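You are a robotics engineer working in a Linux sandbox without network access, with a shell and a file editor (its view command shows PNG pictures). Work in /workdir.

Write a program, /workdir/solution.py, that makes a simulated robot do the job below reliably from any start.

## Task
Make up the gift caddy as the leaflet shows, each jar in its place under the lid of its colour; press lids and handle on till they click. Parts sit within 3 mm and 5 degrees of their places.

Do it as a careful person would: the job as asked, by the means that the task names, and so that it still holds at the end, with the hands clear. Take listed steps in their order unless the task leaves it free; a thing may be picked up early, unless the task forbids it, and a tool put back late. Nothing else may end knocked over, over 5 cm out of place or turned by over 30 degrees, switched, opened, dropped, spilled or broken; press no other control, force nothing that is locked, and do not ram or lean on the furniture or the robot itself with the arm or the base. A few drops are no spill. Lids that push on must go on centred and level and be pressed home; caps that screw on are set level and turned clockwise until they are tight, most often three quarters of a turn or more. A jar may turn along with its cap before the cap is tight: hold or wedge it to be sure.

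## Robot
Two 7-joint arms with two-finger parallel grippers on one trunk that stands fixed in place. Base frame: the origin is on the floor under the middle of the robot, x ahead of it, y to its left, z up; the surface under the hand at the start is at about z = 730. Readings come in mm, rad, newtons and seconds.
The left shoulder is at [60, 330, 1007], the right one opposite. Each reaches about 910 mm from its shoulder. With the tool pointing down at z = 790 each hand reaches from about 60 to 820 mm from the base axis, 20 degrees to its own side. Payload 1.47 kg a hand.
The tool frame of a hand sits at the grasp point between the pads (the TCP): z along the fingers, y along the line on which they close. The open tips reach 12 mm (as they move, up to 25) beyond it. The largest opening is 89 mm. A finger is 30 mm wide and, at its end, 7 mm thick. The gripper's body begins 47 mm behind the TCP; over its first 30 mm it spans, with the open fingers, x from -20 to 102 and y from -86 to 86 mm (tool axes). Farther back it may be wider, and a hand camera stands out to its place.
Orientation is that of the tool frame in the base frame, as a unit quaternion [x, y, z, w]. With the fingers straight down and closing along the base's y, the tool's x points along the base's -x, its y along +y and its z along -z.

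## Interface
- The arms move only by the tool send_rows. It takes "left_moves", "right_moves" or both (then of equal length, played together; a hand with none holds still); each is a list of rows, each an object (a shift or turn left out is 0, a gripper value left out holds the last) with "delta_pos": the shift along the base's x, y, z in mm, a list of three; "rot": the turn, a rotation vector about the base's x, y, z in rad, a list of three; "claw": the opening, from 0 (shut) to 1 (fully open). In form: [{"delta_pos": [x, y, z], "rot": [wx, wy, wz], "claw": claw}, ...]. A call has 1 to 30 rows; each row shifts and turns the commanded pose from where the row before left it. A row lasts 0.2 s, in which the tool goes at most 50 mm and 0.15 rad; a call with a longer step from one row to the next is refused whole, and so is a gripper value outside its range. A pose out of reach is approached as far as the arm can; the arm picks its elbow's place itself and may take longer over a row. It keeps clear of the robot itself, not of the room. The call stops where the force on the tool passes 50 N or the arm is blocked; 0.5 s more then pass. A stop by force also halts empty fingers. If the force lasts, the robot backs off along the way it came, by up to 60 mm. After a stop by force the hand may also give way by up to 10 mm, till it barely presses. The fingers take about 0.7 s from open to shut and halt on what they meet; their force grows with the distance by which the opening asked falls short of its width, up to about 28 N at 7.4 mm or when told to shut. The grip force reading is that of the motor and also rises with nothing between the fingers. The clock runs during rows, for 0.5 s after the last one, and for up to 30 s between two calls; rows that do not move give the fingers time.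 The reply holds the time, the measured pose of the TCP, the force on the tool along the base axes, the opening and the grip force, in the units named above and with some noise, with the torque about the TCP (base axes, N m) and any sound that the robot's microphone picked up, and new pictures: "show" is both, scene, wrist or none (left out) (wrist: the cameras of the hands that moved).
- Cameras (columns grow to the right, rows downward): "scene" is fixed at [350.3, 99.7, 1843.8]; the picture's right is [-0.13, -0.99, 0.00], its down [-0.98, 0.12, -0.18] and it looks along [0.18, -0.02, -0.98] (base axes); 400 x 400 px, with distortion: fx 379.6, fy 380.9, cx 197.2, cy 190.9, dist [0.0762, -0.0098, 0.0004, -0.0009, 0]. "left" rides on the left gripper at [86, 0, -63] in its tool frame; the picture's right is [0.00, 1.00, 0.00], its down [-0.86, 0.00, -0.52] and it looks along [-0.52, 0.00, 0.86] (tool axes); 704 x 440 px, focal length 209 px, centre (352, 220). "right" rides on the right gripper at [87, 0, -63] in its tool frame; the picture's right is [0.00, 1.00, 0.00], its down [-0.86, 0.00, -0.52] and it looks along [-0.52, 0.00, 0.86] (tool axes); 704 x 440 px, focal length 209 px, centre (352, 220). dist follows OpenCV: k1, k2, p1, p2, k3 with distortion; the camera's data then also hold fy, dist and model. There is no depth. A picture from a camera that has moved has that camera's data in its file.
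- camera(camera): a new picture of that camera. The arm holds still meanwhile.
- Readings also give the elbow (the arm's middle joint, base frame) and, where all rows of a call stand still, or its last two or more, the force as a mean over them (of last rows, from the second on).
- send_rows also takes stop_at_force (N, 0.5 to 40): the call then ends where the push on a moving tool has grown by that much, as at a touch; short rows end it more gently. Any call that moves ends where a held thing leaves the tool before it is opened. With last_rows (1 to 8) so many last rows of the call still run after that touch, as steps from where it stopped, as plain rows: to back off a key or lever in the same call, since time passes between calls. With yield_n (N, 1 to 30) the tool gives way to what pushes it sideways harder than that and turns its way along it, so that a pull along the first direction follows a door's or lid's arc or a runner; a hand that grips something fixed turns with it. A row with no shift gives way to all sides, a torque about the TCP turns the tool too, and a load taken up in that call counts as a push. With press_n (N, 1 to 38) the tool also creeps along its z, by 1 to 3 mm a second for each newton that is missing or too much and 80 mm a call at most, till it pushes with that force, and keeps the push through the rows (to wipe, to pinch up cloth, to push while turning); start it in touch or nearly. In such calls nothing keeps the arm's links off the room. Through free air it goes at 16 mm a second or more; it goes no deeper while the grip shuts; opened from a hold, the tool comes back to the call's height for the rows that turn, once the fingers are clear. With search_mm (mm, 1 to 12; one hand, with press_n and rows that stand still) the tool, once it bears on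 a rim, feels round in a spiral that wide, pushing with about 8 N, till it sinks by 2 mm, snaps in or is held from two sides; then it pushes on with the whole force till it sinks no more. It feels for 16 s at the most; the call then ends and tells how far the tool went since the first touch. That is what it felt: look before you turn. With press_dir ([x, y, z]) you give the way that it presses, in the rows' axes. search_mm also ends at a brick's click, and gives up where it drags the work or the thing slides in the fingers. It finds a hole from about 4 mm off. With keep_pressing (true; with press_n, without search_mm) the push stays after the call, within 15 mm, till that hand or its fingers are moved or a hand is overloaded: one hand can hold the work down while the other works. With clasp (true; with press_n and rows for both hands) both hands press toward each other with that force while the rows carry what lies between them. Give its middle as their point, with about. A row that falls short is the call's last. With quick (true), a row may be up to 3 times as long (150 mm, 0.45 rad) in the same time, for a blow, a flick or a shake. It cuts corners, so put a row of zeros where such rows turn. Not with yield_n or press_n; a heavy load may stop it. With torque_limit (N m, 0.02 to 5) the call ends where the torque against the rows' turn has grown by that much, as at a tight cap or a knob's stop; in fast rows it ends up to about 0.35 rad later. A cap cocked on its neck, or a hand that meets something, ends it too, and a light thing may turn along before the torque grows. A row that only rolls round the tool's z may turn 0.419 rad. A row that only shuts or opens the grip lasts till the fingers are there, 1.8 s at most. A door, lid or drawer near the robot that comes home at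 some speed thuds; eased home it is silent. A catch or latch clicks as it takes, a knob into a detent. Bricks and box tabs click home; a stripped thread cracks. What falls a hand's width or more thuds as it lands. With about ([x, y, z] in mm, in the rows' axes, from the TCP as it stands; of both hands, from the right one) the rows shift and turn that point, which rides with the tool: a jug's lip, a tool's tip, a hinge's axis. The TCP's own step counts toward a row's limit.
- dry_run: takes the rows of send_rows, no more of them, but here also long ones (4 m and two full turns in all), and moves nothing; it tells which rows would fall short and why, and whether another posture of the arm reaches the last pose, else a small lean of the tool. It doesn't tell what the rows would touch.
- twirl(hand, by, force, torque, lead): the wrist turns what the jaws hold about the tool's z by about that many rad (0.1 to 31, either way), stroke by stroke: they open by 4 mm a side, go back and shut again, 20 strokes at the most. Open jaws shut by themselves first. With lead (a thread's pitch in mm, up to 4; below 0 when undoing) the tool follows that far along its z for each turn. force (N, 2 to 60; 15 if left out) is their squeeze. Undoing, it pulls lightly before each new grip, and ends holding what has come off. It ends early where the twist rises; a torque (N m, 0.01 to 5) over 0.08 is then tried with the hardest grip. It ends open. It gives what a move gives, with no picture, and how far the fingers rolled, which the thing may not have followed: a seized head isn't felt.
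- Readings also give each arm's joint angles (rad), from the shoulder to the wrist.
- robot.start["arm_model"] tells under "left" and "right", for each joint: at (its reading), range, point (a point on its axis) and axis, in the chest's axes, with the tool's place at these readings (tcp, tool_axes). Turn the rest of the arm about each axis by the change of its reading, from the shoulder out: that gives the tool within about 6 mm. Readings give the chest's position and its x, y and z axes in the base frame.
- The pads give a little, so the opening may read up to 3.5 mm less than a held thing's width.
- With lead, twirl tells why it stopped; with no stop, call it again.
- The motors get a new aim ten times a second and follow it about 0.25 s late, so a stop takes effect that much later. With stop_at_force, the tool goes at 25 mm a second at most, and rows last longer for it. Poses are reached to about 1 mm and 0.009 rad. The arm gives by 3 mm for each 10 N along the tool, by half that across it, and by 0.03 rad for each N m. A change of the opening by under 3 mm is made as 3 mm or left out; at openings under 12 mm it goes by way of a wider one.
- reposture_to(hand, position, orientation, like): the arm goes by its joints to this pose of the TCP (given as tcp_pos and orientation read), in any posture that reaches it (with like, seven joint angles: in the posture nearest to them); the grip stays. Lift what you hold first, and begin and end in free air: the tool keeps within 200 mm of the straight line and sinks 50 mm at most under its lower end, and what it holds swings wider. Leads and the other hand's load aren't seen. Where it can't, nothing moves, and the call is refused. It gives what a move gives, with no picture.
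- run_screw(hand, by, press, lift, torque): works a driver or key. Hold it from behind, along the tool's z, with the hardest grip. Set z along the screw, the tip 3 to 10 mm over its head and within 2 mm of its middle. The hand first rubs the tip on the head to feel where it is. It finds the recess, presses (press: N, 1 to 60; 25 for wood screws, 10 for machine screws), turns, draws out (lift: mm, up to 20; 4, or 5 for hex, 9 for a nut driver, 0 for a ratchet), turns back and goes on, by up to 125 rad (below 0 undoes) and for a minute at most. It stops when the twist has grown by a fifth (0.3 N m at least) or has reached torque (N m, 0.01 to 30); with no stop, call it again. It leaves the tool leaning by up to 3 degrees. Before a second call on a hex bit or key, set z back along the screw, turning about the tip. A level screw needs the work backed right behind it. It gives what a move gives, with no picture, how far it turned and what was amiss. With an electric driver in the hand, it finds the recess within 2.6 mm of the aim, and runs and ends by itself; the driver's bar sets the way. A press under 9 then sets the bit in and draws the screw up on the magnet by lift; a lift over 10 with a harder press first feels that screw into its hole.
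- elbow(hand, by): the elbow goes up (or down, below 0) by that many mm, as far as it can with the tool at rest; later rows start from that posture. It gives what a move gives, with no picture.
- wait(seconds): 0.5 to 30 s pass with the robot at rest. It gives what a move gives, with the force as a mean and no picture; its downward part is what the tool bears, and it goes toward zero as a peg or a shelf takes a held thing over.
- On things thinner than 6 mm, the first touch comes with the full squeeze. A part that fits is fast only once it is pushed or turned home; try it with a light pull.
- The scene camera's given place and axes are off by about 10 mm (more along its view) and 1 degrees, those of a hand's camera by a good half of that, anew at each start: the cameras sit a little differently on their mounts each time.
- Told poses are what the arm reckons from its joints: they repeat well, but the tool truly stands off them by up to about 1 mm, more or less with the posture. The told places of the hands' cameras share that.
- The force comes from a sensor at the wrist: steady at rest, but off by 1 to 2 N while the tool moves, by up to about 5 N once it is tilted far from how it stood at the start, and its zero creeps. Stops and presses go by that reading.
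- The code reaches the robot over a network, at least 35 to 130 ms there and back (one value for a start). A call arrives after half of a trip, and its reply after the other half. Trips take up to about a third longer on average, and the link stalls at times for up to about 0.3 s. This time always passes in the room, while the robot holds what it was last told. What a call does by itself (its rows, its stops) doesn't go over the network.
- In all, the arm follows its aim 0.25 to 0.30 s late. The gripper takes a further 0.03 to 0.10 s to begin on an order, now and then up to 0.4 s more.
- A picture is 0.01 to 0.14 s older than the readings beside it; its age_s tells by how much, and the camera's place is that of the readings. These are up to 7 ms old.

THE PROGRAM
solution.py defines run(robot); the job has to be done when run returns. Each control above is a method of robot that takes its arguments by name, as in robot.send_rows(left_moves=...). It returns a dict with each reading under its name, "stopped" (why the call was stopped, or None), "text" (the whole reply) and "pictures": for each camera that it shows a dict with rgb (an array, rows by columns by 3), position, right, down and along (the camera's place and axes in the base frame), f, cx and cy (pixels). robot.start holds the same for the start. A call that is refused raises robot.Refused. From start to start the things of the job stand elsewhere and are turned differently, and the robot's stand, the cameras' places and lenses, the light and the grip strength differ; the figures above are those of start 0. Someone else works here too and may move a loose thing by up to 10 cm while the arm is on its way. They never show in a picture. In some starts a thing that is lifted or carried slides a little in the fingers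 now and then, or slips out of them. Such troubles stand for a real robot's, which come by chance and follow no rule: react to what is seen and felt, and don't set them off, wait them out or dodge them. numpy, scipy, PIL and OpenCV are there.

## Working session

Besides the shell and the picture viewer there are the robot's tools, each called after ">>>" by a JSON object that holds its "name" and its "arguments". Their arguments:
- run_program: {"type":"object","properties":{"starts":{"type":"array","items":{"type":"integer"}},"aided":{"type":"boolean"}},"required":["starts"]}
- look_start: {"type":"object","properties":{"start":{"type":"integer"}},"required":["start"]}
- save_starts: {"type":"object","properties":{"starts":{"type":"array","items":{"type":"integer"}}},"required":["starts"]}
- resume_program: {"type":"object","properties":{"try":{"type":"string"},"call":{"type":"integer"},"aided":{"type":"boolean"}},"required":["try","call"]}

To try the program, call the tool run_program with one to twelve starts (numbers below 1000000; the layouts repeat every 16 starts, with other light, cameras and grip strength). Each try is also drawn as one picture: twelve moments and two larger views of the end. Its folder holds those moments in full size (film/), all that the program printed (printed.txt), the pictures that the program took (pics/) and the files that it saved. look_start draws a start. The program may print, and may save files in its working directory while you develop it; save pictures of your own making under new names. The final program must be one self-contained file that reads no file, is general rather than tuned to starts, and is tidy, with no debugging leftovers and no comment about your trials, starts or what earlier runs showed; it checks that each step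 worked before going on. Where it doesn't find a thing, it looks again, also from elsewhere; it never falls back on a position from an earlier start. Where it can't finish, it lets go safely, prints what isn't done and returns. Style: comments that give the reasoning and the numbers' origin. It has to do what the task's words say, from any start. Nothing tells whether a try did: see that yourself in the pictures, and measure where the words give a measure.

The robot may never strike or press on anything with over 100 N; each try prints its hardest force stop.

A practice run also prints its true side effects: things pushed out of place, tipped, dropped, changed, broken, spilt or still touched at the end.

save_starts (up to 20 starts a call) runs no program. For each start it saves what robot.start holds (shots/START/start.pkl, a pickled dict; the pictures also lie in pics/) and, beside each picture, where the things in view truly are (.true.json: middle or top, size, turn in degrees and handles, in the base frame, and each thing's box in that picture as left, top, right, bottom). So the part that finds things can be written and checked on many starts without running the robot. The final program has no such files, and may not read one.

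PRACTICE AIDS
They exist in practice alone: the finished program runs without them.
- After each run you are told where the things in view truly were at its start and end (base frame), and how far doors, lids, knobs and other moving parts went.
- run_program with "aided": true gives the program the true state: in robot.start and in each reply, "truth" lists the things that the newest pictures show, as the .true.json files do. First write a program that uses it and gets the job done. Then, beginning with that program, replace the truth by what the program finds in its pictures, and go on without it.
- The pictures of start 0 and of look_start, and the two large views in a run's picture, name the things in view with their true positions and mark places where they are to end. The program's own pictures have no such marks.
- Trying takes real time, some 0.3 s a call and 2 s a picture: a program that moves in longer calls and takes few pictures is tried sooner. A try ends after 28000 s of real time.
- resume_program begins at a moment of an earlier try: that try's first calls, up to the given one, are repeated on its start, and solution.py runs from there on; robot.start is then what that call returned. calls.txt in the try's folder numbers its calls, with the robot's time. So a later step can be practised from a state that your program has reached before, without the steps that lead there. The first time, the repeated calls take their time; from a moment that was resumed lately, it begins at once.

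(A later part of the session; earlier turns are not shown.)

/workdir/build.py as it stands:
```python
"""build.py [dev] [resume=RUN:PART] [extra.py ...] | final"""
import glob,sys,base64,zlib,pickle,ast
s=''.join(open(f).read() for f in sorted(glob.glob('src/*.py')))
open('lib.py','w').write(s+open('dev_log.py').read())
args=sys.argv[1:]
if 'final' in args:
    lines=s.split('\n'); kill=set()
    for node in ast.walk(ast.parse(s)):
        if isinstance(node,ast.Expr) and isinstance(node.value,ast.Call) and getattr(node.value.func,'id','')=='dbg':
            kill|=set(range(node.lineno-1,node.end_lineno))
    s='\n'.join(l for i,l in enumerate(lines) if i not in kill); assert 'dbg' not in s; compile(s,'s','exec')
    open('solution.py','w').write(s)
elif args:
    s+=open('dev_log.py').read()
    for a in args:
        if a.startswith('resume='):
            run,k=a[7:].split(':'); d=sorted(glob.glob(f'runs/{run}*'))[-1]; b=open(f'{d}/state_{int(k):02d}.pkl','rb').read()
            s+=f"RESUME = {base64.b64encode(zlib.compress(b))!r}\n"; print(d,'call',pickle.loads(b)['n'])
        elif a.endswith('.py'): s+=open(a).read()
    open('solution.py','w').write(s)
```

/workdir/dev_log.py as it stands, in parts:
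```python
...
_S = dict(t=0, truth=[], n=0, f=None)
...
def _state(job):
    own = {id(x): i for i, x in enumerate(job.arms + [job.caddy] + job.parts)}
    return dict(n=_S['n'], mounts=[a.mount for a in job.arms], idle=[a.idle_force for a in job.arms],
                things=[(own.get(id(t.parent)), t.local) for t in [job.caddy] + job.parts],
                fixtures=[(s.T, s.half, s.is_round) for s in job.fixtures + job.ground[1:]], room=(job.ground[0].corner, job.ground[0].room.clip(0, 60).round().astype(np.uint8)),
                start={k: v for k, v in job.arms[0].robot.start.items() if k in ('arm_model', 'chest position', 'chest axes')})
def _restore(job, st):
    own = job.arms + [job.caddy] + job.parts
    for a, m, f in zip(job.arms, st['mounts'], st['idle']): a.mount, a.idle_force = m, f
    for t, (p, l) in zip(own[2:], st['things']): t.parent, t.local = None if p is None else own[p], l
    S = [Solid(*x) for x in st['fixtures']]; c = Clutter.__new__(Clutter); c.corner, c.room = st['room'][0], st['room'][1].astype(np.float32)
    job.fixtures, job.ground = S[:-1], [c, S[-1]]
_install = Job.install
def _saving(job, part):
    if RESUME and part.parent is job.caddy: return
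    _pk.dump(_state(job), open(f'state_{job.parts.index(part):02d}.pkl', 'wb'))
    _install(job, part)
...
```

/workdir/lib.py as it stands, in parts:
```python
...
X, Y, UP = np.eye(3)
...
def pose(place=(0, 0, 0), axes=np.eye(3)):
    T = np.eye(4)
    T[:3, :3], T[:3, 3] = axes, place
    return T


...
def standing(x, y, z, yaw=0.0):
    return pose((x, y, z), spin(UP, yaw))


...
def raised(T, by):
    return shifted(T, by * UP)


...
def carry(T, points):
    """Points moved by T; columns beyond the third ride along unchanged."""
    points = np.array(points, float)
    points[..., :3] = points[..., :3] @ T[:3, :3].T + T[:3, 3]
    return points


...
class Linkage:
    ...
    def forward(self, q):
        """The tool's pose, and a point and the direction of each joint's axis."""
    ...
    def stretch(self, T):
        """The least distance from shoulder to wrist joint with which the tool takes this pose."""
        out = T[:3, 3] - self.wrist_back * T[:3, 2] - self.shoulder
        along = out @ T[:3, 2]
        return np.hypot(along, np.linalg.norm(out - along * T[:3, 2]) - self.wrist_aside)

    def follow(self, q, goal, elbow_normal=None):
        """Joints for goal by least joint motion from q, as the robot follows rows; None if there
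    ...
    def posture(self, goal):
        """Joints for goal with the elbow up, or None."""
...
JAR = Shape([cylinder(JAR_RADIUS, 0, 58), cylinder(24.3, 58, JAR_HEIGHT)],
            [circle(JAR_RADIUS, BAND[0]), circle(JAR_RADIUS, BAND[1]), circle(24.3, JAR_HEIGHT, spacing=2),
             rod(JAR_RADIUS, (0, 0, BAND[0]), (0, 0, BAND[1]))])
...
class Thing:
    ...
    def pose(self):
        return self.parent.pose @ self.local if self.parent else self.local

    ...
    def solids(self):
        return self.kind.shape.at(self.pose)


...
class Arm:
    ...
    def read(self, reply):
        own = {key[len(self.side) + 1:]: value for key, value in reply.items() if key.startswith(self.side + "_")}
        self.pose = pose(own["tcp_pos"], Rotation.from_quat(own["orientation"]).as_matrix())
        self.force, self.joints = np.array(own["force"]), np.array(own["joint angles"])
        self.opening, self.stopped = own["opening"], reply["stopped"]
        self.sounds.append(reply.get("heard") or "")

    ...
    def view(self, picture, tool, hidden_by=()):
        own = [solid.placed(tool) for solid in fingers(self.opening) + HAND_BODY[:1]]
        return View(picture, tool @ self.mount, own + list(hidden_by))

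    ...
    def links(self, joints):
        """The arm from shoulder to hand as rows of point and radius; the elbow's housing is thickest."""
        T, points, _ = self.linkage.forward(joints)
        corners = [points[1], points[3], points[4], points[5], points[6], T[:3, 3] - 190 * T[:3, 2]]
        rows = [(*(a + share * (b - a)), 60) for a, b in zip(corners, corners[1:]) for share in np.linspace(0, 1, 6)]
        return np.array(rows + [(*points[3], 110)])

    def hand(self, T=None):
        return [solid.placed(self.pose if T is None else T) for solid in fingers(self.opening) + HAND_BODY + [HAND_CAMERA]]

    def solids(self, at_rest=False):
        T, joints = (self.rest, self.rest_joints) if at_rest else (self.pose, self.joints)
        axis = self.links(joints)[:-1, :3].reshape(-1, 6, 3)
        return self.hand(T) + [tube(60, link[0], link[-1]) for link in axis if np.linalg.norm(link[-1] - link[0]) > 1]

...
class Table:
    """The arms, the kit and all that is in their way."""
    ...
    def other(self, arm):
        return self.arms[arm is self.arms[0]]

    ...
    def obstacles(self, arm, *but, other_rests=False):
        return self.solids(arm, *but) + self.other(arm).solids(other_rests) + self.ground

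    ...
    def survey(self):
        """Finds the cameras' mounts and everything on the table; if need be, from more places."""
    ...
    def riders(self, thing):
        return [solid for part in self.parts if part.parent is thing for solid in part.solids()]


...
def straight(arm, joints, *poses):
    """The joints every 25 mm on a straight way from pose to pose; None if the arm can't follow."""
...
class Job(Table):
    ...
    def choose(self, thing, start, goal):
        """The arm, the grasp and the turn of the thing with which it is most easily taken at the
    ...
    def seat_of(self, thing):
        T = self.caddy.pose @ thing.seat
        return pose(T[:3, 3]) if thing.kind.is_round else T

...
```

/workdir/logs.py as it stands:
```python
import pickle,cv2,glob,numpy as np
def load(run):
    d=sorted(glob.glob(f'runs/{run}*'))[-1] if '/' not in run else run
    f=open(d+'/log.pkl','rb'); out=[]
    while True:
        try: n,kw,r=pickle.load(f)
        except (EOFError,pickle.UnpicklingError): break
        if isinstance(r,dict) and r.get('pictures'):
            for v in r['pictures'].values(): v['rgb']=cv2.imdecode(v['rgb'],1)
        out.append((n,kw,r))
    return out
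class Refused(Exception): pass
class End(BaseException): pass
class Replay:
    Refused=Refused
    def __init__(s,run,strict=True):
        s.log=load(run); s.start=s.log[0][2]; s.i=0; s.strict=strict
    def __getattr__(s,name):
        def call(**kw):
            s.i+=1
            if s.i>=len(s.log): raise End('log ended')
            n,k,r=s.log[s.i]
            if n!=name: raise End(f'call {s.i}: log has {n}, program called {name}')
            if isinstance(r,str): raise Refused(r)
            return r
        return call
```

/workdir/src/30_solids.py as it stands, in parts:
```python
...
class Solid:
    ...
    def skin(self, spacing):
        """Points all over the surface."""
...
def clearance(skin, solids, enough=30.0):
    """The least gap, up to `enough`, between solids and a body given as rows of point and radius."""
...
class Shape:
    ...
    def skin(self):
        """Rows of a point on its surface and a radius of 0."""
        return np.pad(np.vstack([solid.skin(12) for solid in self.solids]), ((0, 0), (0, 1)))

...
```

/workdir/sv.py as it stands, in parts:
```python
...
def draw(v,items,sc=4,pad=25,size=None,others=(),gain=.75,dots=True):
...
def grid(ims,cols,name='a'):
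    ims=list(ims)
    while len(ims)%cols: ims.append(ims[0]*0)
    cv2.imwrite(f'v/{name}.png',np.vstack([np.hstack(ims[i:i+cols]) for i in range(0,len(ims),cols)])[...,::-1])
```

>>> {"name": "run_program", "arguments": {"starts": [0,1,3], "aided": true}}

```text
start 0: the program ran to its end; ended at 339 s after 166 calls; force stops 0; side effects: none; picture: runs/013_start0/film.png
truly, at the start (base frame, mm): gift caddy middle [716.0, 80.0, 753.0], turned -90.0 degrees; long divider middle [590.0, 80.0, 754.0], turned -90.0 degrees; short divider middle [510.0, 80.0, 754.0], turned -90.0 degrees; short divider middle [550.0, 80.0, 754.0], turned -90.0 degrees; red cracker jar middle [742.0, 268.0, 765.0], turned 173.0 degrees; yellow cracker jar middle [538.0, 293.0, 765.0], turned -156.0 degrees; green cracker jar middle [659.0, 391.0, 765.0], turned 43.0 degrees; pink cracker jar middle [633.0, 262.0, 765.0], turned 178.0 degrees; blue cracker jar middle [431.0, 234.0, 765.0], turned -166.0 degrees; orange cracker jar middle [491.0, 425.0, 765.0], turned -156.0 degrees; gift card middle [810.0, 325.0, 768.0], turned -90.0 degrees; red jar lid middle [449.0, -240.0, 737.0], turned -152.0 degrees; yellow jar lid middle [844.0, -209.0, 737.0], turned 31.0 degrees; green jar lid middle [594.0, -104.0, 737.0], turned -96.0 degrees; pink jar lid middle [408.0, -28.0, 737.0], turned 45.0 degrees; blue jar lid middle [723.0, -121.0, 737.0], turned -73.0 degrees
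truly, at the end (base frame, mm): gift caddy middle [712.0, 80.0, 753.0], turned -90.0 degrees; long divider middle [717.0, 79.0, 756.0], turned -90.0 degrees; short divider middle [716.0, 44.0, 756.0], turned 0.0 degrees; short divider middle [717.0, 115.0, 756.0], turned -1.0 degrees; red cracker jar middle [752.0, 152.0, 771.0], turned 174.0 degrees; yellow cracker jar middle [752.0, 80.0, 771.0], turned 159.0 degrees; green cracker jar middle [753.0, 8.0, 771.0], turned -2.0 degrees; pink cracker jar middle [681.0, 152.0, 771.0], turned 179.0 degrees; blue cracker jar middle [681.0, 80.0, 771.0], turned 168.0 degrees; orange cracker jar middle [679.0, 8.0, 771.0], turned 145.0 degrees; gift card middle [810.0, 325.0, 768.0], turned -90.0 degrees; red jar lid middle [449.0, -240.0, 737.0], turned -152.0 degrees; yellow jar lid middle [844.0, -209.0, 737.0], turned 31.0 degrees; green jar lid middle [594.0, -104.0, 737.0], turned -96.0 degrees; pink jar lid middle [408.0, -28.0, 737.0], turned 45.0 degrees; blue jar lid middle [723.0, -121.0, 737.0], turned -73.0 degrees
158 t322    [stop] stopped in row 4 (left hand): the arm was blocked (forearm on something outside); the commanded pose is now the measured one
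158 t322 TROUBLE the left hand was stopped: stopped in row 4 (left hand): the arm was blocked (forearm on something outside); the commanded pose is now the mea
159 t324    [stop] stopped in row 3 (left hand): the arm was blocked (forearm on something outside); the commanded pose is now the measured one
166 t339 TROUBLE the left hand has no clear way
166 t339 TROUBLE the left hand has no clear way
166 t339 TROUBLE the left hand has no clear way
166 t339 TROUBLE the left hand has no clear way
166 t339 TROUBLE the left hand has no clear way
Not done: the left hand has no clear way
166 t339 cpu 33

start 1: the program ran to its end; ended at 313 s after 157 calls; force stops 0; side effects: none; picture: runs/013_start1/film.png
truly, at the start (base frame, mm): gift caddy middle [732.0, 98.0, 753.0], turned -100.0 degrees; long divider middle [590.0, 80.0, 754.0], turned -90.0 degrees; short divider middle [510.0, 80.0, 754.0], turned -90.0 degrees; short divider middle [550.0, 80.0, 754.0], turned -90.0 degrees; red cracker jar middle [879.0, 427.0, 765.0], turned 43.0 degrees; yellow cracker jar middle [732.0, 437.0, 765.0], turned -165.0 degrees; green cracker jar middle [565.0, 259.0, 765.0], turned -34.0 degrees; pink cracker jar middle [427.0, 251.0, 765.0], turned 176.0 degrees; blue cracker jar middle [623.0, 368.0, 765.0], turned 138.0 degrees; orange cracker jar middle [523.0, 385.0, 765.0], turned -31.0 degrees; gift card middle [810.0, 325.0, 768.0], turned -90.0 degrees; red jar lid middle [464.0, -176.0, 737.0], turned -158.0 degrees; yellow jar lid middle [583.0, -216.0, 737.0], turned 41.0 degrees; green jar lid middle [423.0, 170.0, 737.0], turned -13.0 degrees; pink jar lid middle [442.0, 78.0, 737.0], turned -85.0 degrees; blue jar lid middle [622.0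, -111.0, 737.0], turned 149.0 degrees
truly, at the end (base frame, mm): gift caddy middle [733.0, 100.0, 753.0], turned -99.0 degrees; long divider middle [737.0, 99.0, 756.0], turned -99.0 degrees; short divider middle [732.0, 64.0, 756.0], turned -10.0 degrees; short divider middle [743.0, 134.0, 756.0], turned -10.0 degrees; red cracker jar middle [788.0, 165.0, 771.0], turned 30.0 degrees; yellow cracker jar middle [772.0, 94.0, 771.0], turned 150.0 degrees; green cracker jar middle [565.0, 259.0, 765.0], turned -34.0 degrees; pink cracker jar middle [427.0, 251.0, 765.0], turned 176.0 degrees; blue cracker jar middle [623.0, 368.0, 765.0], turned 138.0 degrees; orange cracker jar middle [523.0, 385.0, 765.0], turned -31.0 degrees; gift card middle [810.0, 325.0, 768.0], turned -90.0 degrees; red jar lid middle [464.0, -176.0, 737.0], turned -158.0 degrees; yellow jar lid middle [583.0, -216.0, 737.0], turned 41.0 degrees; green jar lid middle [423.0, 170.0, 737.0], turned -13.0 degrees; pink jar lid middle [442.0, 78.0, 737.0], turned -85.0 degrees; blue jar lid middle [622.0, -111.0, 737.0], turned 149.0 degrees
105 t218 find again yellow jar
110 t226 TROUBLE the yellow jar has been moved
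113 t231 find again yellow jar
118 t238 TROUBLE the yellow jar has been moved
134 t273 find again green jar
137 t278 TROUBLE can't find the green jar
140 t283 find again green jar
142 t286 TROUBLE can't find the green jar
145 t292 find again green jar
147 t295 TROUBLE can't find the green jar
150 t300 find again green jar
152 t304 TROUBLE can't find the green jar
155 t309 find again green jar
157 t313 TROUBLE can't find the green jar
Not done: can't find the green jar
157 t313 cpu 28

start 3: the program ran to its end; ended at 597 s after 327 calls; force stops 1, the hardest at 54 N; side effects: none; picture: runs/013_start3/film.png
truly, at the start (base frame, mm): gift caddy middle [713.0, 96.0, 753.0], turned -91.0 degrees; long divider middle [590.0, 80.0, 754.0], turned -90.0 degrees; short divider middle [510.0, 80.0, 754.0], turned -90.0 degrees; short divider middle [550.0, 80.0, 754.0], turned -90.0 degrees; red cracker jar middle [891.0, 326.0, 765.0], turned 104.0 degrees; yellow cracker jar middle [447.0, 117.0, 765.0], turned -30.0 degrees; green cracker jar middle [578.0, 252.0, 765.0], turned -165.0 degrees; pink cracker jar middle [475.0, 241.0, 765.0], turned -175.0 degrees; blue cracker jar middle [713.0, 400.0, 765.0], turned -92.0 degrees; orange cracker jar middle [486.0, 381.0, 765.0], turned -46.0 degrees; gift card middle [810.0, 325.0, 768.0], turned -90.0 degrees; red jar lid middle [353.0, -148.0, 737.0], turned 5.0 degrees; yellow jar lid middle [455.0, -99.0, 737.0], turned -161.0 degrees; green jar lid middle [428.0, 24.0, 737.0], turned -127.0 degrees; pink jar lid middle [640.0, -353.0, 737.0], turned -21.0 degrees; blue jar lid middle [614.0, -119.0, 737.0], turned -86.0 degrees
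truly, at the end (base frame, mm): gift caddy middle [710.0, 99.0, 753.0], turned -92.0 degrees; long divider middle [714.0, 98.0, 756.0], turned -92.0 degrees; short divider middle [713.0, 63.0, 756.0], turned -1.0 degrees; short divider middle [715.0, 134.0, 756.0], turned -2.0 degrees; red cracker jar middle [751.0, 170.0, 771.0], turned 134.0 degrees; yellow cracker jar middle [750.0, 97.0, 771.0], turned -45.0 degrees; green cracker jar middle [747.0, 24.0, 771.0], turned 167.0 degrees; pink cracker jar middle [679.0, 172.0, 771.0], turned -176.0 degrees; blue cracker jar middle [678.0, 99.0, 771.0], turned -137.0 degrees; orange cracker jar middle [675.0, 28.0, 771.0], turned -91.0 degrees; gift card middle [808.0, 325.0, 768.0], turned -90.0 degrees; red jar lid middle [751.0, 170.0, 803.0], turned 20.0 degrees; yellow jar lid middle [750.0, 97.0, 803.0], turned -161.0 degrees; green jar lid middle [747.0, 24.0, 803.0], turned -124.0 degrees; pink jar lid middle [679.0, 172.0, 803.0], turned 99.0 degrees; blue jar lid middle [678.0, 99.0, 803.0], turned -86.0 degrees
300 t561    [stop] stopped in row 5 (left hand): the force on the tool passed its limit at 54 N (the readings are from after the stop); the commanded pose is n
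300 t561 TROUBLE the card slipped out of the fingers
308 t572 TROUBLE the fingers missed the card
314 t580 TROUBLE the fingers missed the card
320 t588 TROUBLE the fingers missed the card
322 t590 find again card
327 t597 TROUBLE the card has been moved
Not done: the card has been moved
327 t597 cpu 43
```

```bash
cd /workdir; tail -12 runs/013_start0/dbg.txt | cut -c1-200; echo; sed -n '/yellow jar: /,$p' runs/013_start1/dbg.txt | head -50| cut -c1-150; echo; sed -n '/card: /,$p' runs/013_start3/dbg.txt | tail -n +2 | grep -A14 -m1 ' card: ' | cut -c1-220; grep -n ' card: ' runs/013_start3/dbg.txt
```

```text
163   335   lowered [-0.3  0.4  0.4] [ 0.  -0.3  2.6] False
165   337 red lid: left cost 7.4 tilt 15 x -1 yaw -75 -> -45
166   339 TROUBLE the left hand has no clear way
166   339 red lid: left cost 7.4 tilt 15 x -1 yaw -75 -> -45
166   339 TROUBLE the left hand has no clear way
166   339 red lid: left cost 7.4 tilt 15 x -1 yaw -75 -> -45
166   339 TROUBLE the left hand has no clear way
166   339 red lid: left cost 7.4 tilt 15 x -1 yaw -75 -> -45
166   339 TROUBLE the left hand has no clear way
166   339 red lid: left cost 7.4 tilt 15 x -1 yaw -75 -> -45
166   339 TROUBLE the left hand has no clear way
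166   339 cpu 33

102   214 yellow jar: left cost 12.1 tilt 15 x -1 yaw 0 -> -45
105   218   fit yellow jar: 0.37 [ 0.  0.  0.] [ 0.  0.  0.]  ERR [ 0.   0.1  0. ]
105   218 find again yellow jar
110   226   candidate [ 731.9  437.3  730. ] 0.49 True
110   226 TROUBLE the yellow jar has been moved
110   226 yellow jar: left cost 12.1 tilt 15 x -1 yaw 0 -> -45
113   231   fit yellow jar: 0.39 [ 0.5  0.1  0. ] [ 0.  0.  0.]  ERR [ 0.4  0.5  0. ]
113   231 find again yellow jar
118   238   candidate [ 732.3  437.5  730. ] 0.52 True
118   238 TROUBLE the yellow jar has been moved
118   238 yellow jar: left cost 12.1 tilt 15 x -1 yaw 0 -> -45
121   244   fit yellow jar: 0.41 [-0.1 -0.2  0. ] [ 0.  0.  0.]  ERR [ 0.2  0.3  0. ]
123   250   gripped 53.5 [-0.1 -0.   0.6]
125   255   fit caddy: 0.71 [ 0.   0.1  0. ] [ 0.  0.  0.]  ERR [-0.1 -0.2  0. ]
125   255   fit yellow jar: 0.51 [ 0.2 -0.   0.1] [ 0.1  0.1  0. ]  ERR [-0.3 -0.6  0.1]
127   261   lowered [ 0.2  0.4 -0.2] [-0.5  0.7  0.7] True
129   263 green jar: right cost 10.3 tilt 30 x -5 yaw 45 -> 30
134   273   fit green jar: 0.26 [ 0.6  1.2  0. ] [ 0.  0.  0.]  ERR [ 0.4  1.2  0. ]
134   273 find again green jar
137   278 TROUBLE can't find the green jar
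137   278 green jar: right cost 10.3 tilt 30 x -5 yaw 45 -> 30
140   283   fit green jar: 0.31 [ 0.6  1.3  0. ] [ 0.  0.  0.]  ERR [ 0.4  1.3  0. ]
140   283 find again green jar
142   286 TROUBLE can't find the green jar
142   286 green jar: right cost 10.3 tilt 30 x -5 yaw 45 -> 30
145   292   fit green jar: 0.28 [ 0.5  1.3  0. ] [ 0.  0.  0.]  ERR [ 0.3  1.3  0. ]
145   292 find again green jar
147   295 TROUBLE can't find the green jar
147   295 green jar: right cost 10.3 tilt 30 x -5 yaw 45 -> 30
150   300   fit green jar: 0.35 [-0.2  0.7  0. ] [ 0.  0.  0.]  ERR [-0.5  0.7  0. ]
150   300 find again green jar
152   304 TROUBLE can't find the green jar
152   304 green jar: right cost 10.3 tilt 30 x -5 yaw 45 -> 30
155   309   fit green jar: 0.35 [-0.2  0.7  0. ] [ 0.  0.  0.]  ERR [-0.4  0.6  0. ]
155   309 find again green jar
157   313 TROUBLE can't find the green jar
157   313 cpu 28

297   555   fit card: 0.74 [ 0.1  1.6  0. ] [ 0.   0.   0.2]  ERR [ 0.2 -0.7  0. ]
299   559   gripped 3.6 [ 0.3  0.   0.4]
300   561    [stop] stopped in row 5 (left hand): the force on the tool passed its limit at 54 N (the readings are from after the stop); the commanded pose is now the mea
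300   561 TROUBLE the card slipped out of the fingers
300   561 card: left cost 12.1 tilt 22 x 28 yaw -90 -> -92
304   566   fit card: 0.50 [-1.1 -4.4  0. ] [ 0.   0.  -0.1]  ERR [-1.5  1.5 23. ]
306   569   no grip 0.0 None [-0.3  0.5 -0.5]
308   572 TROUBLE the fingers missed the card
308   572 card: left cost 12.0 tilt 18 x 28 yaw -90 -> -92
310   574   fit card: 0.62 [ 5.9 -4.5  0. ] [ 0.1  0.  -0.4]  ERR [-5.9 -4.4 22. ]
312   578   no grip 0.0 None [-0.2 -0.3 -0.6]
314   580 TROUBLE the fingers missed the card
314   580 card: left cost 11.7 tilt 18 x 28 yaw -91 -> -92
316   582   fit card: 0.55 [ 4.4 -1.3 -0. ] [ 0.   0.  -0.2]  ERR [-7.2 -8.7 21.7]
318   586   no grip 0.0 None [ 0.4 -0.5  0.3]
168:293   547 card: left cost 13.8 tilt 13 x 28 yaw -91 -> -92
169:297   555   fit card: 0.74 [ 0.1  1.6  0. ] [ 0.   0.   0.2]  ERR [ 0.2 -0.7  0. ]
173:300   561 card: left cost 12.1 tilt 22 x 28 yaw -90 -> -92
174:304   566   fit card: 0.50 [-1.1 -4.4  0. ] [ 0.   0.  -0.1]  ERR [-1.5  1.5 23. ]
177:308   572 card: left cost 12.0 tilt 18 x 28 yaw -90 -> -92
178:310   574   fit card: 0.62 [ 5.9 -4.5  0. ] [ 0.1  0.  -0.4]  ERR [-5.9 -4.4 22. ]
181:314   580 card: left cost 11.7 tilt 18 x 28 yaw -91 -> -92
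182:316   582   fit card: 0.55 [ 4.4 -1.3 -0. ] [ 0.   0.  -0.2]  ERR [-7.2 -8.7 21.7]
185:320   588 card: left cost 11.7 tilt 18 x 28 yaw -91 -> -92
186:322   590   fit card: 0.32 [ 5.5 -1.4  0. ] [-0.1 -0.   0.5]  ERR [ -8.6 -14.2  21.4]
```

View /workdir/runs/013_start0/film.png

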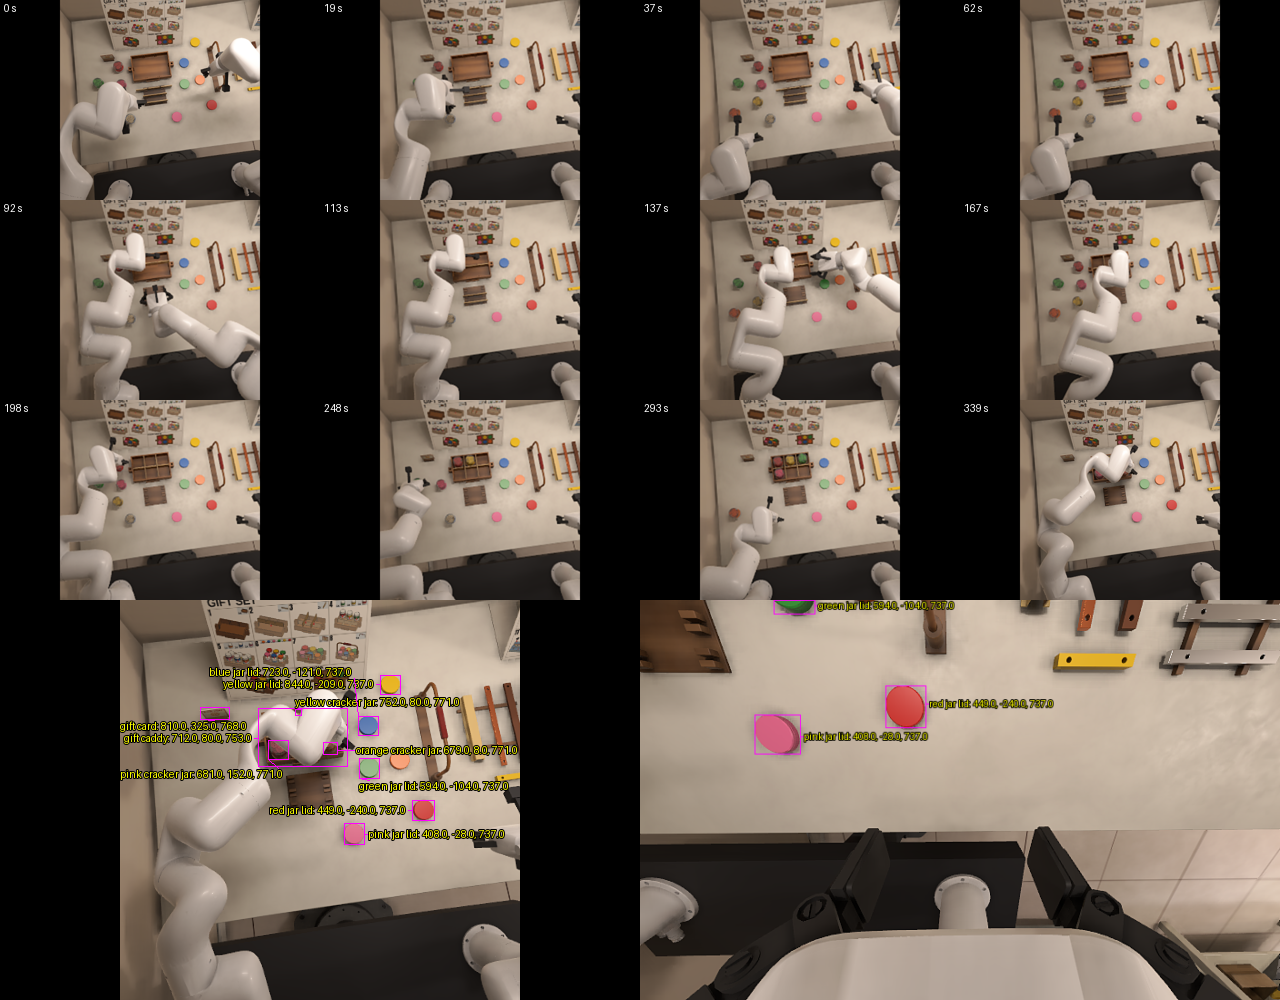

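```bash
cd /workdir && cat > dv.py <<'E'
import logs,pickle,glob,numpy as np,lib
from sv import *
np.set_printoptions(precision=1,suppress=True,linewidth=190)
lib.dbg=lambda *a,**k: print('   dbg',*a)
class R:
    Refused=Exception
def job_at(run,part,call=None):
    d=sorted(glob.glob(f'runs/{run}*'))[-1]; L=logs.load(d); st=pickle.load(open(f'{d}/state_{part:02d}.pkl','rb'))
    r=R(); r.start=dict(L[0][2],**st['start']); off=0
    if 'arm_model' not in L[0][2]:
        r.start['pictures']={h: dict(position=[0,0,0],right=X,down=Y,along=UP) for h in('left','right')}
        off=min(pickle.load(open(f,'rb'))['n'] for f in glob.glob(d+'/state_*'))
    J=Job(r); lib._restore(J,st); L=[None]*off+L
    for a in J.arms: a.read(L[call or st['n']][2])
    return J,L
def view_at(J,L,i):
    r=L[i][2]
    for a in J.arms: a.read(r)
    a=[a for a in J.arms if a.side in r['pictures']][0]
    return a.view(r['pictures'][a.side],a.pose,J.other(a).hand())
def rows(L,i,side='left'):
    p=np.array(L[i-1][2][side+'_tcp_pos']); print('from',p)
    for row in L[i][1][side+'_moves']:
        p=p+row.get('delta_pos',0); print(p,np.degrees(row.get('rot',0)))
    r=L[i][2]; print('->',r[side+'_tcp_pos'],r[side+'_force'],r[side+'_joint angles'],r[side+'_elbow'],r['stopped'])
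E
python - <<'E'
from dv import *
J,L=job_at('013_start0',8)
print('wall',J.fixtures[-1].T[1,3]-J.fixtures[-1].half[1])
for i in range(153,162):
    r=L[i][2]; a=J.arms[0]; a.read(r); print(i,L[i][0],r['left_tcp_pos'],r['left_joint angles'],r['left_elbow'],r['left_force'], round(clearance(a.links(a.joints),J.fixtures[-1:],300)))
a.read(L[158][2]); print(a.linkage.forward(a.joints)[1])
rows(L,158)
print(L[158][2]['text'][:400])
J,L=job_at('013_start3',15)
rows(L,300)
print([t for t in L[299][2]['truth'] if 'card' in t['name']],[t for t in L[300][2]['truth'] if 'card' in t['name']], L[300][2]['left_wrist_torque'])
E
```

```text
wall 546.0
153 reposture_to [490.6, 424.6, 856.1] [-1.7, -0.105, 1.492, 2.443, 0.183, 0.571, -0.089] [114.9, 310.0, 1299.2] [0.1, 0.4, 0.1] 67
154 send_rows [491.4, 424.6, 840.7] [-2.035, -0.134, 1.834, 2.443, 0.234, 0.541, -0.115] [128.9, 305.0, 1295.0] [0.0, 0.3, 0.0] 67
155 send_rows [491.4, 424.2, 840.7] [-2.032, -0.134, 1.831, 2.443, 0.232, 0.539, -0.113] [128.9, 305.0, 1295.8] [-0.4, 0.2, 0.2] 67
156 send_rows [490.5, 424.3, 796.9] [-2.295, -0.291, 2.131, 2.452, 0.553, 0.447, -0.358] [166.8, 276.0, 1279.9] [-0.1, 0.3, 0.0] 66
157 send_rows [490.4, 424.1, 796.8] [-2.293, -0.291, 2.133, 2.452, 0.553, 0.447, -0.358] [166.8, 276.0, 1279.9] [-0.3, 0.2, 0.2] 68
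158 send_rows [489.2, 424.6, 863.4] [-1.869, 0.267, 1.653, 2.421, -0.454, 0.653, 0.38] [89.1, 415.1, 1290.8] [-0.2, 0.1, -0.7] 21
159 send_rows [488.0, 417.3, 878.3] [-2.002, 0.251, 1.817, 2.412, -0.421, 0.7, 0.36] [81.1, 406.1, 1294.0] [0.0, 0.3, -0.4] 30
160 send_rows [678.1, 8.4, 885.2] [-0.045, 0.986, 0.93, 1.148, -0.761, 1.201, 0.021] [323.1, 300.2, 1143.1] [0.1, 0.5, -0.3] 136
161 send_rows [677.8, 8.3, 884.9] [-0.045, 0.986, 0.93, 1.15, -0.761, 1.201, 0.021] [323.1, 300.2, 1143.1] [-0.1, 0.4, -0.5] 136
[[  60.1  330.1 1007.1]
 [  60.1  330.1 1007.1]
 [  37.3  404.  1289.7]
 [  88.6  415.4 1290.8]
 [ 381.9  425.  1098.1]
 [ 381.9  425.  1098.1]
 [ 469.5  419.1 1011.5]]
from [490.4 424.1 796.8]
[490.4 424.1 819.3] [0. 0. 0.]
[490.4 424.1 841.8] [0. 0. 0.]
[490.4 424.1 871.8] [0. 0. 0.]
[503.8 394.4 872.7] [ 0.   0.  -4.3]
[517.2 364.7 873.7] [ 0.   0.  -4.3]
[530.7 335.  874.6] [ 0.   0.  -4.3]
[544.1 305.3 875.5] [ 0.   0.  -4.3]
[557.5 275.7 876.4] [ 0.   0.  -4.3]
[570.9 246.  877.4] [ 0.   0.  -4.3]
[584.4 216.3 878.3] [ 0.   0.  -4.3]
[597.8 186.6 879.2] [ 0.   0.  -4.3]
[611.2 156.9 880.2] [ 0.   0.  -4.3]
[624.6 127.2 881.1] [ 0.   0.  -4.3]
[638.1  97.5 882. ] [ 0.   0.  -4.3]
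[651.5  67.8 882.9] [ 0.   0.  -4.3]
[664.9  38.1 883.9] [ 0.   0.  -4.3]
[678.3   8.5 884.8] [ 0.   0.  -4.3]
[678.3   8.5 884.8] [0. 0. 0.]
[678.3   8.5 884.8] [0. 0. 0.]
-> [489.2, 424.6, 863.4] [-0.2, 0.1, -0.7] [-1.869, 0.267, 1.653, 2.421, -0.454, 0.653, 0.38] [89.1, 415.1, 1290.8] stopped in row 4 (left hand): the arm was blocked (forearm on something outside); the commanded pose is now the measured one
t: 322.2
left_tcp_pos: [489.2, 424.6, 863.4]
left_orientation: [0.989, 0.129, 0.067, -0.009]
left_force: [-0.2, 0.1, -0.7]
left_wrist_torque: [-0.02, -0.04, -0.01]
left_opening: 53.1
left_finger_force: 27.6
left_joint angles: [-1.869, 0.267, 1.653, 2.421, -0.454, 0.653, 0.38]
left_elbow: [89.1, 415.1, 1290.8]
right_tcp_pos: [350.3, -319.7, 980.0]
right_orientation: [0.996, 0.002, 0.088, 0.0]
right
from [800.9 296.7 816.2]
[800.9 296.7 838.7] [0. 0. 0.]
[800.9 296.7 861.2] [0. 0. 0.]
[800.9 296.7 888.7] [0. 0. 0.]
[800.9 296.7 916.2] [0. 0. 0.]
[780.1 268.6 916.2] [ 0.   1.6 -0.2]
[759.3 240.6 916.2] [ 0.   1.6 -0.2]
[738.4 212.5 916.2] [ 0.   1.6 -0.2]
[717.6 184.4 916.2] [ 0.   1.6 -0.2]
[696.8 156.4 916.2] [ 0.   1.6 -0.2]
[676.  128.3 916.2] [ 0.   1.6 -0.2]
[655.2 100.2 916.2] [ 0.   1.6 -0.2]
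[634.4  72.2 916.2] [ 0.   1.6 -0.2]
[634.4  72.2 916.2] [-0.  0. -0.]
[634.4  72.2 905.1] [-0.  0. -0.]
-> [800.9, 297.5, 839.8] [-0.2, -0.9, 4.6] [0.037, 0.988, 0.021, 0.976, -0.038, 0.981, -1.51] [333.0, 319.0, 1125.0] stopped in row 5 (left hand): the force on the tool passed its limit at 54 N (the readings are from after the stop); the commanded pose is now the measured one
[{'name': 'gift card', 'centre': [808.0, 325.0, 768.0], 'size': [70.0, 3.0, 68.0], 'yaw': -90.0, 'tilt': 5, 'foot_top_z': [734.0, 802.0]}] [{'name': 'gift card', 'centre': [809.0, 325.0, 768.0], 'size': [70.0, 3.0, 68.0], 'yaw': -90.0, 'tilt': 3, 'foot_top_z': [734.0, 802.0]}] [0.11, 0.07, 0.02]
```

```bash
cd /workdir; python - <<'E'
from dv import *
J,L=job_at('013_start3',15)
for i in (298,299,300): r=L[i][2]; print(r['left_tcp_pos'],r['left_force'],r['left_wrist_torque'],r['left_opening'],r['left_finger_force'])
print(J.arms[0].linkage.wrist_back,J.arms[0].linkage.wrist_aside)
import json
for s in range(16):
    f=glob.glob(f'shots/{s}/**/*scene*.true.json',recursive=True)
    if f:
        T=json.load(open(f[0])); T=T if isinstance(T,list) else list(T.values())[0]
        print(s,[(t['name'][:9],t['centre'][:2],t['yaw']) for t in T if any(k in t['name'] for k in('card','handle','long'))])
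# how well does follow() predict?
for run in ('013_start0','013_start3'):
  J,L=job_at(run,0); E=[]
  for i in range(35,len(L)):
    n,kw,r=L[i]
    if n!='send_rows' or r['stopped']: continue
    for a in J.arms:
        if a.side+'_moves' in kw:
            a.read(L[i-1][2]); q=a.joints; T=a.linkage.forward(q)[0]; q0=q
            for row in kw[a.side+'_moves']:
                for k in range(2):
                    T=pose(T[:3,3]+np.array(row.get('delta_pos',[0,0,0]))/2,Rotation.from_rotvec(np.array(row.get('rot',[0,0,0]))/2).as_matrix()@T[:3,:3])
                    if q is not None: q=a.linkage.follow(q,T)
            a.read(r)
            if q is not None:
                e=np.linalg.norm(a.linkage.forward(q)[1][3]-a.linkage.forward(a.joints)[1][3]); E.append(e)
                if e>25: print(run,i,round(e),a.linkage.forward(q0)[1][3],a.linkage.forward(q)[1][3],a.linkage.forward(a.joints)[1][3],np.round(q0,1))
            else: print(i,'None')
  print(np.percentile(E,[50,90,99]))
E
```

```text
[800.0, 296.7, 815.1] [0.2, -0.1, 0.0] [0.02, 0.05, 0.02] 23.7 0.0
[800.9, 296.7, 816.2] [4.3, -0.4, -0.1] [0.0, 0.14, 0.16] 3.6 25.3
[800.9, 297.5, 839.8] [-0.2, -0.9, 4.6] [0.11, 0.07, 0.02] 0.0 22.1
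246.81894000075738 75.9612367293517Traceback (most recent call last):
  File "<stdin>", line 10, in <module>
TypeError: 'float' object is not iterable
```

```bash
cd /workdir && python - <<'E'
from dv import *
for s in range(15):
    o,T,st=survey(s)
    print(s,[(t['name'][:9],t['centre'][:2],t['yaw']) for t in T.values() if any(k in t['name'] for k in('card','handle','long','caddy'))])
# how well does follow() predict?
for run in ('013_start0','013_start3'):
  J,L=job_at(run,0); E=[]; print('wall',J.fixtures[-1].T[1,3]-J.fixtures[-1].half[1])
  for i in range(35,len(L)):
    n,kw,r=L[i]
    if n!='send_rows' or r['stopped']: continue
    for a in J.arms:
        if a.side+'_moves' in kw:
            a.read(L[i-1][2]); q=a.joints; T=a.linkage.forward(q)[0]; q0=q
            for row in kw[a.side+'_moves']:
                for k in range(2):
                    T=pose(T[:3,3]+np.array(row.get('delta_pos',[0,0,0]))/2,Rotation.from_rotvec(np.array(row.get('rot',[0,0,0]))/2).as_matrix()@T[:3,:3])
                    if q is not None: q=a.linkage.follow(q,T)
            a.read(r)
            if q is not None:
                e=np.linalg.norm(a.linkage.forward(q)[1][3]-a.linkage.forward(a.joints)[1][3]); E.append(e)
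                if e>25: print(run,i,round(e),a.linkage.forward(q0)[1][3],a.linkage.forward(q)[1][3],a.linkage.forward(a.joints)[1][3],np.round(q0,1))
            else: print(i,'None')
  print(np.percentile(E,[50,90,99]))
E
```

```text
0 [('gift cadd', [716.0, 80.0], -90.0), ('long divi', [590.0, 80.0], -90.0), ('gift card', [810.0, 325.0], -90.0)]
1 [('gift cadd', [732.0, 98.0], -100.0), ('long divi', [590.0, 80.0], -90.0), ('gift card', [810.0, 325.0], -90.0)]
2 [('gift cadd', [728.0, 65.0], 77.0), ('long divi', [590.0, 30.0], -90.0), ('gift card', [810.0, 275.0], -90.0)]
3 [('gift cadd', [713.0, 96.0], -91.0), ('long divi', [590.0, 80.0], -90.0), ('gift card', [810.0, 325.0], -90.0)]
4 [('gift cadd', [720.0, 28.0], -90.0), ('long divi', [590.0, 30.0], -90.0), ('gift card', [810.0, 275.0], -90.0)]
5 [('gift cadd', [716.0, 76.0], -89.0), ('long divi', [590.0, 80.0], -90.0), ('gift card', [810.0, 325.0], -90.0)]
6 [('gift cadd', [735.0, 73.0], -101.0), ('long divi', [590.0, 80.0], -90.0), ('gift card', [810.0, 325.0], -90.0)]
7 [('gift cadd', [700.0, 83.0], -96.0), ('long divi', [590.0, 80.0], -90.0), ('gift card', [810.0, 325.0], -90.0)]
8 [('gift cadd', [734.0, 100.0], -92.0), ('long divi', [590.0, 80.0], -90.0), ('gift card', [810.0, 325.0], -90.0)]
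9 [('gift cadd', [737.0, 179.0], -97.0), ('long divi', [590.0, 180.0], -90.0), ('gift card', [810.0, 425.0], -90.0)]
10 [('gift cadd', [716.0, 80.0], -90.0), ('long divi', [590.0, 80.0], -90.0), ('gift card', [810.0, 325.0], -90.0), ('carrying ', [660.0, -290.0], 0.0)]
11 [('gift cadd', [725.0, 120.0], -80.0), ('long divi', [590.0, 130.0], -90.0), ('gift card', [810.0, 375.0], -90.0)]
12 [('gift cadd', [733.0, 85.0], -96.0), ('long divi', [590.0, 80.0], -90.0), ('gift card', [810.0, 325.0], -90.0)]
13 [('gift cadd', [738.0, 155.0], -97.0), ('long divi', [590.0, 130.0], -90.0), ('gift card', [810.0, 375.0], -90.0)]
14 [('gift cadd', [733.0, 122.0], -105.0), ('long divi', [590.0, 80.0], -90.0), ('gift card', [810.0, 325.0], -90.0)]
wall 546.0
[0.6 1.7 4.4]
wall 546.0
[0.6 2.2 6.3]
```

```bash
cd /workdir && python - <<'E'
from dv import *
J,L=job_at('013_start0',8); a=J.arms[0]; a.read(L[158][2]); print(np.round(a.linkage.forward(a.joints)[2][3],2))
J,L=job_at('013_start0',9,166); a=J.arms[0]; print(np.round(a.joints,2),a.pose[:3,3],a.opening)
lid=J.lids[0]; arm,g,t=J.choose(lid,lid.pose,J.seat_of(lid)); G=raised(lid.pose@t@g,45); print(G[:3,3],np.round(a.linkage.posture(G),2))
for h in (0,50,100,150,200): 
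    T=raised(a.pose,h); w=straight(a,a.joints,a.pose,T); print(h,a.linkage.stretch(T),w and np.round(w[-1],2), clearance(carry(T,a.skin()),J.obstacles(a)), clearance(carry(raised(G,h),a.skin()),J.obstacles(a)))
print(np.round(J.arms[0].linkage.limits,2))
J,L=job_at('013_start1',5); ims=[]
for i,j in ((105,1),(134,2),(150,2),(125,1)):
    v=view_at(J,L,i); T=standing(*([732,437],[565,259])[j-1],730) if i!=125 else standing(772,94,818)
    ims+=[draw(v,[(JAR,T)],size=300,dots=False,gain=1),draw(v,[(JAR,T)],size=300)]
grid(ims,4)
E
```

```text
[-0.2  0.9 -0.3]
[-0.1  1.   0.9  1.2 -0.8  1.1  0. ] [678.1   8.6 846.1] 80.1
   dbg red lid: left cost 7.4 tilt 15 x -1 yaw -75 -> -45
[ 448.3 -238.7  801.5] [ 0.9  0.8  0.   1.5  0.1  0.6 -0.5]
0 589.8954979444413 [-0.1  1.   0.9  1.2 -0.8  1.1  0.1] 25.41887951080075 30.0
50 598.0450278343404 [-0.1  1.   0.9  1.2 -0.8  1.2  0. ] 30.0 29.350345564473777
100 610.1948685972534 [-0.   0.9  1.   1.1 -0.7  1.3 -0. ] 30.0 6.8035678907167085
150 626.1122141783287 [ 0.   0.9  1.   0.9 -0.7  1.4 -0.1] 30.0 -24.29797214832438
200 645.5184537791077 [ 0.2  1.   0.9  0.6 -0.7  1.6 -0.1] 30.0 -21.75715783366976
[[-3.   3. ]
 [-2.   2.1]
 [-3.   3. ]
 [-0.1  3.2]
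 [-3.   3. ]
 [-1.7  3.1]
 [-3.   3. ]]
```

View /workdir/v/a.png

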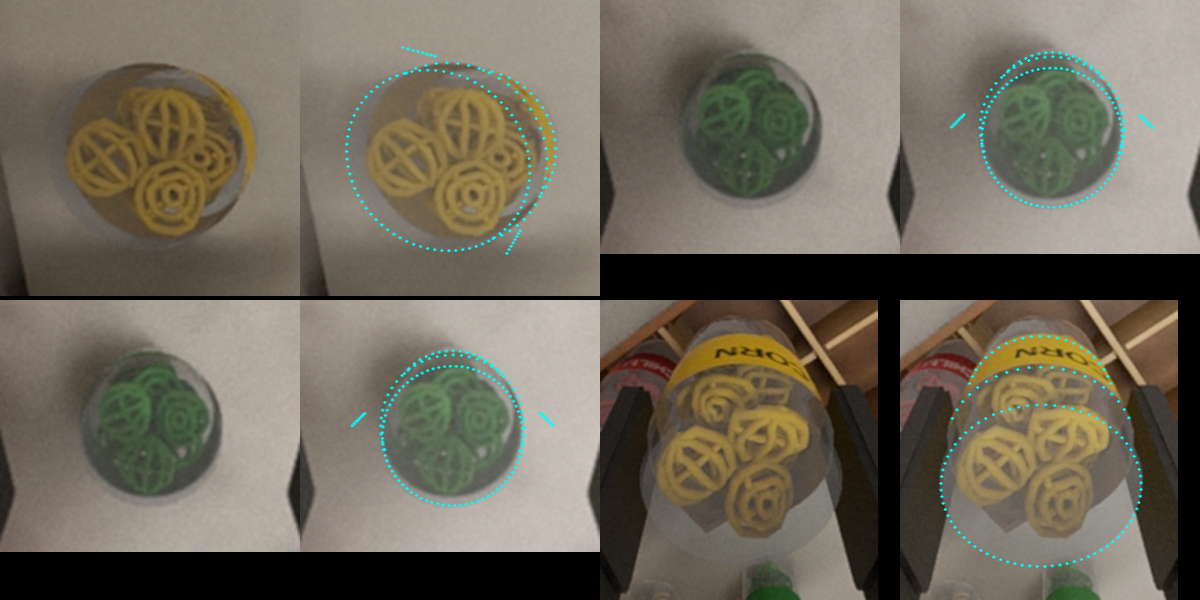

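```bash
cd /workdir && python - <<'E'
s=open('dev_log.py').read()
s=s.replace("_install = Job.install",'''_look = Table.look
def _tagged(job, arm):
    v = _look(job, arm); v.n, v.side = _S['n'], arm.side; return v
Table.look = _tagged
_refit = Table.refit
def _recorded(job, thing, views, spans, frame=None, **k):
    plain = lambda S: [(s.T, s.half, s.is_round) for s in S]
    with open(_S.get('fits', 'fits.pkl'), 'ab') as f:
        _pk.dump(dict(name=thing.name, T=thing.pose, frame=frame, spans=spans, held=thing.parent in job.arms, placed=thing.parent is job.caddy, others=plain(job.solids(thing) + job.riders(thing)),
                      views=[(v.n, v.side, v.camera, plain(v.blind)) for v in views if hasattr(v, 'n')], truth=_S['truth']), f)
    return _refit(job, thing, views, spans, frame, **k)
Table.refit = _recorded
_install = Job.install''')
s=s.replace("    _pk.dump(_state(job), open(f'state_","    if 'fits' not in _S: _pk.dump(_state(job), open(f'state_")
open('dev_log.py','w').write(s)
E
python build.py && cat > t_tmp.py <<'E'
import lib,logs,os,sys
for run in sys.argv[1:]:
    os.makedirs('tmp',exist_ok=True); r=logs.Replay(run); os.chdir('tmp'); lib._S.update(n=0,fits=f'../runs/{run}/fits.pkl',f=open(os.devnull,'w'))
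    try: lib.run(r)
    except logs.End as e: print(e)
    os.chdir('..')
E
(python t_tmp.py 013_start0 013_start1 | tail -2) & (python t_tmp.py 013_start3 | tail -1); wait; ls -la runs/013*/fits.pkl
```

```text
327 t597 cpu 57
Not done: can't find the green jar
157 t313 cpu 32
-rw-r--r-- 1 agent agent  644976 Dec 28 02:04 runs/013_start0/fits.pkl
-rw-r--r-- 1 agent agent  558119 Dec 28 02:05 runs/013_start1/fits.pkl
-rw-r--r-- 1 agent agent 1186708 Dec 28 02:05 runs/013_start3/fits.pkl
```

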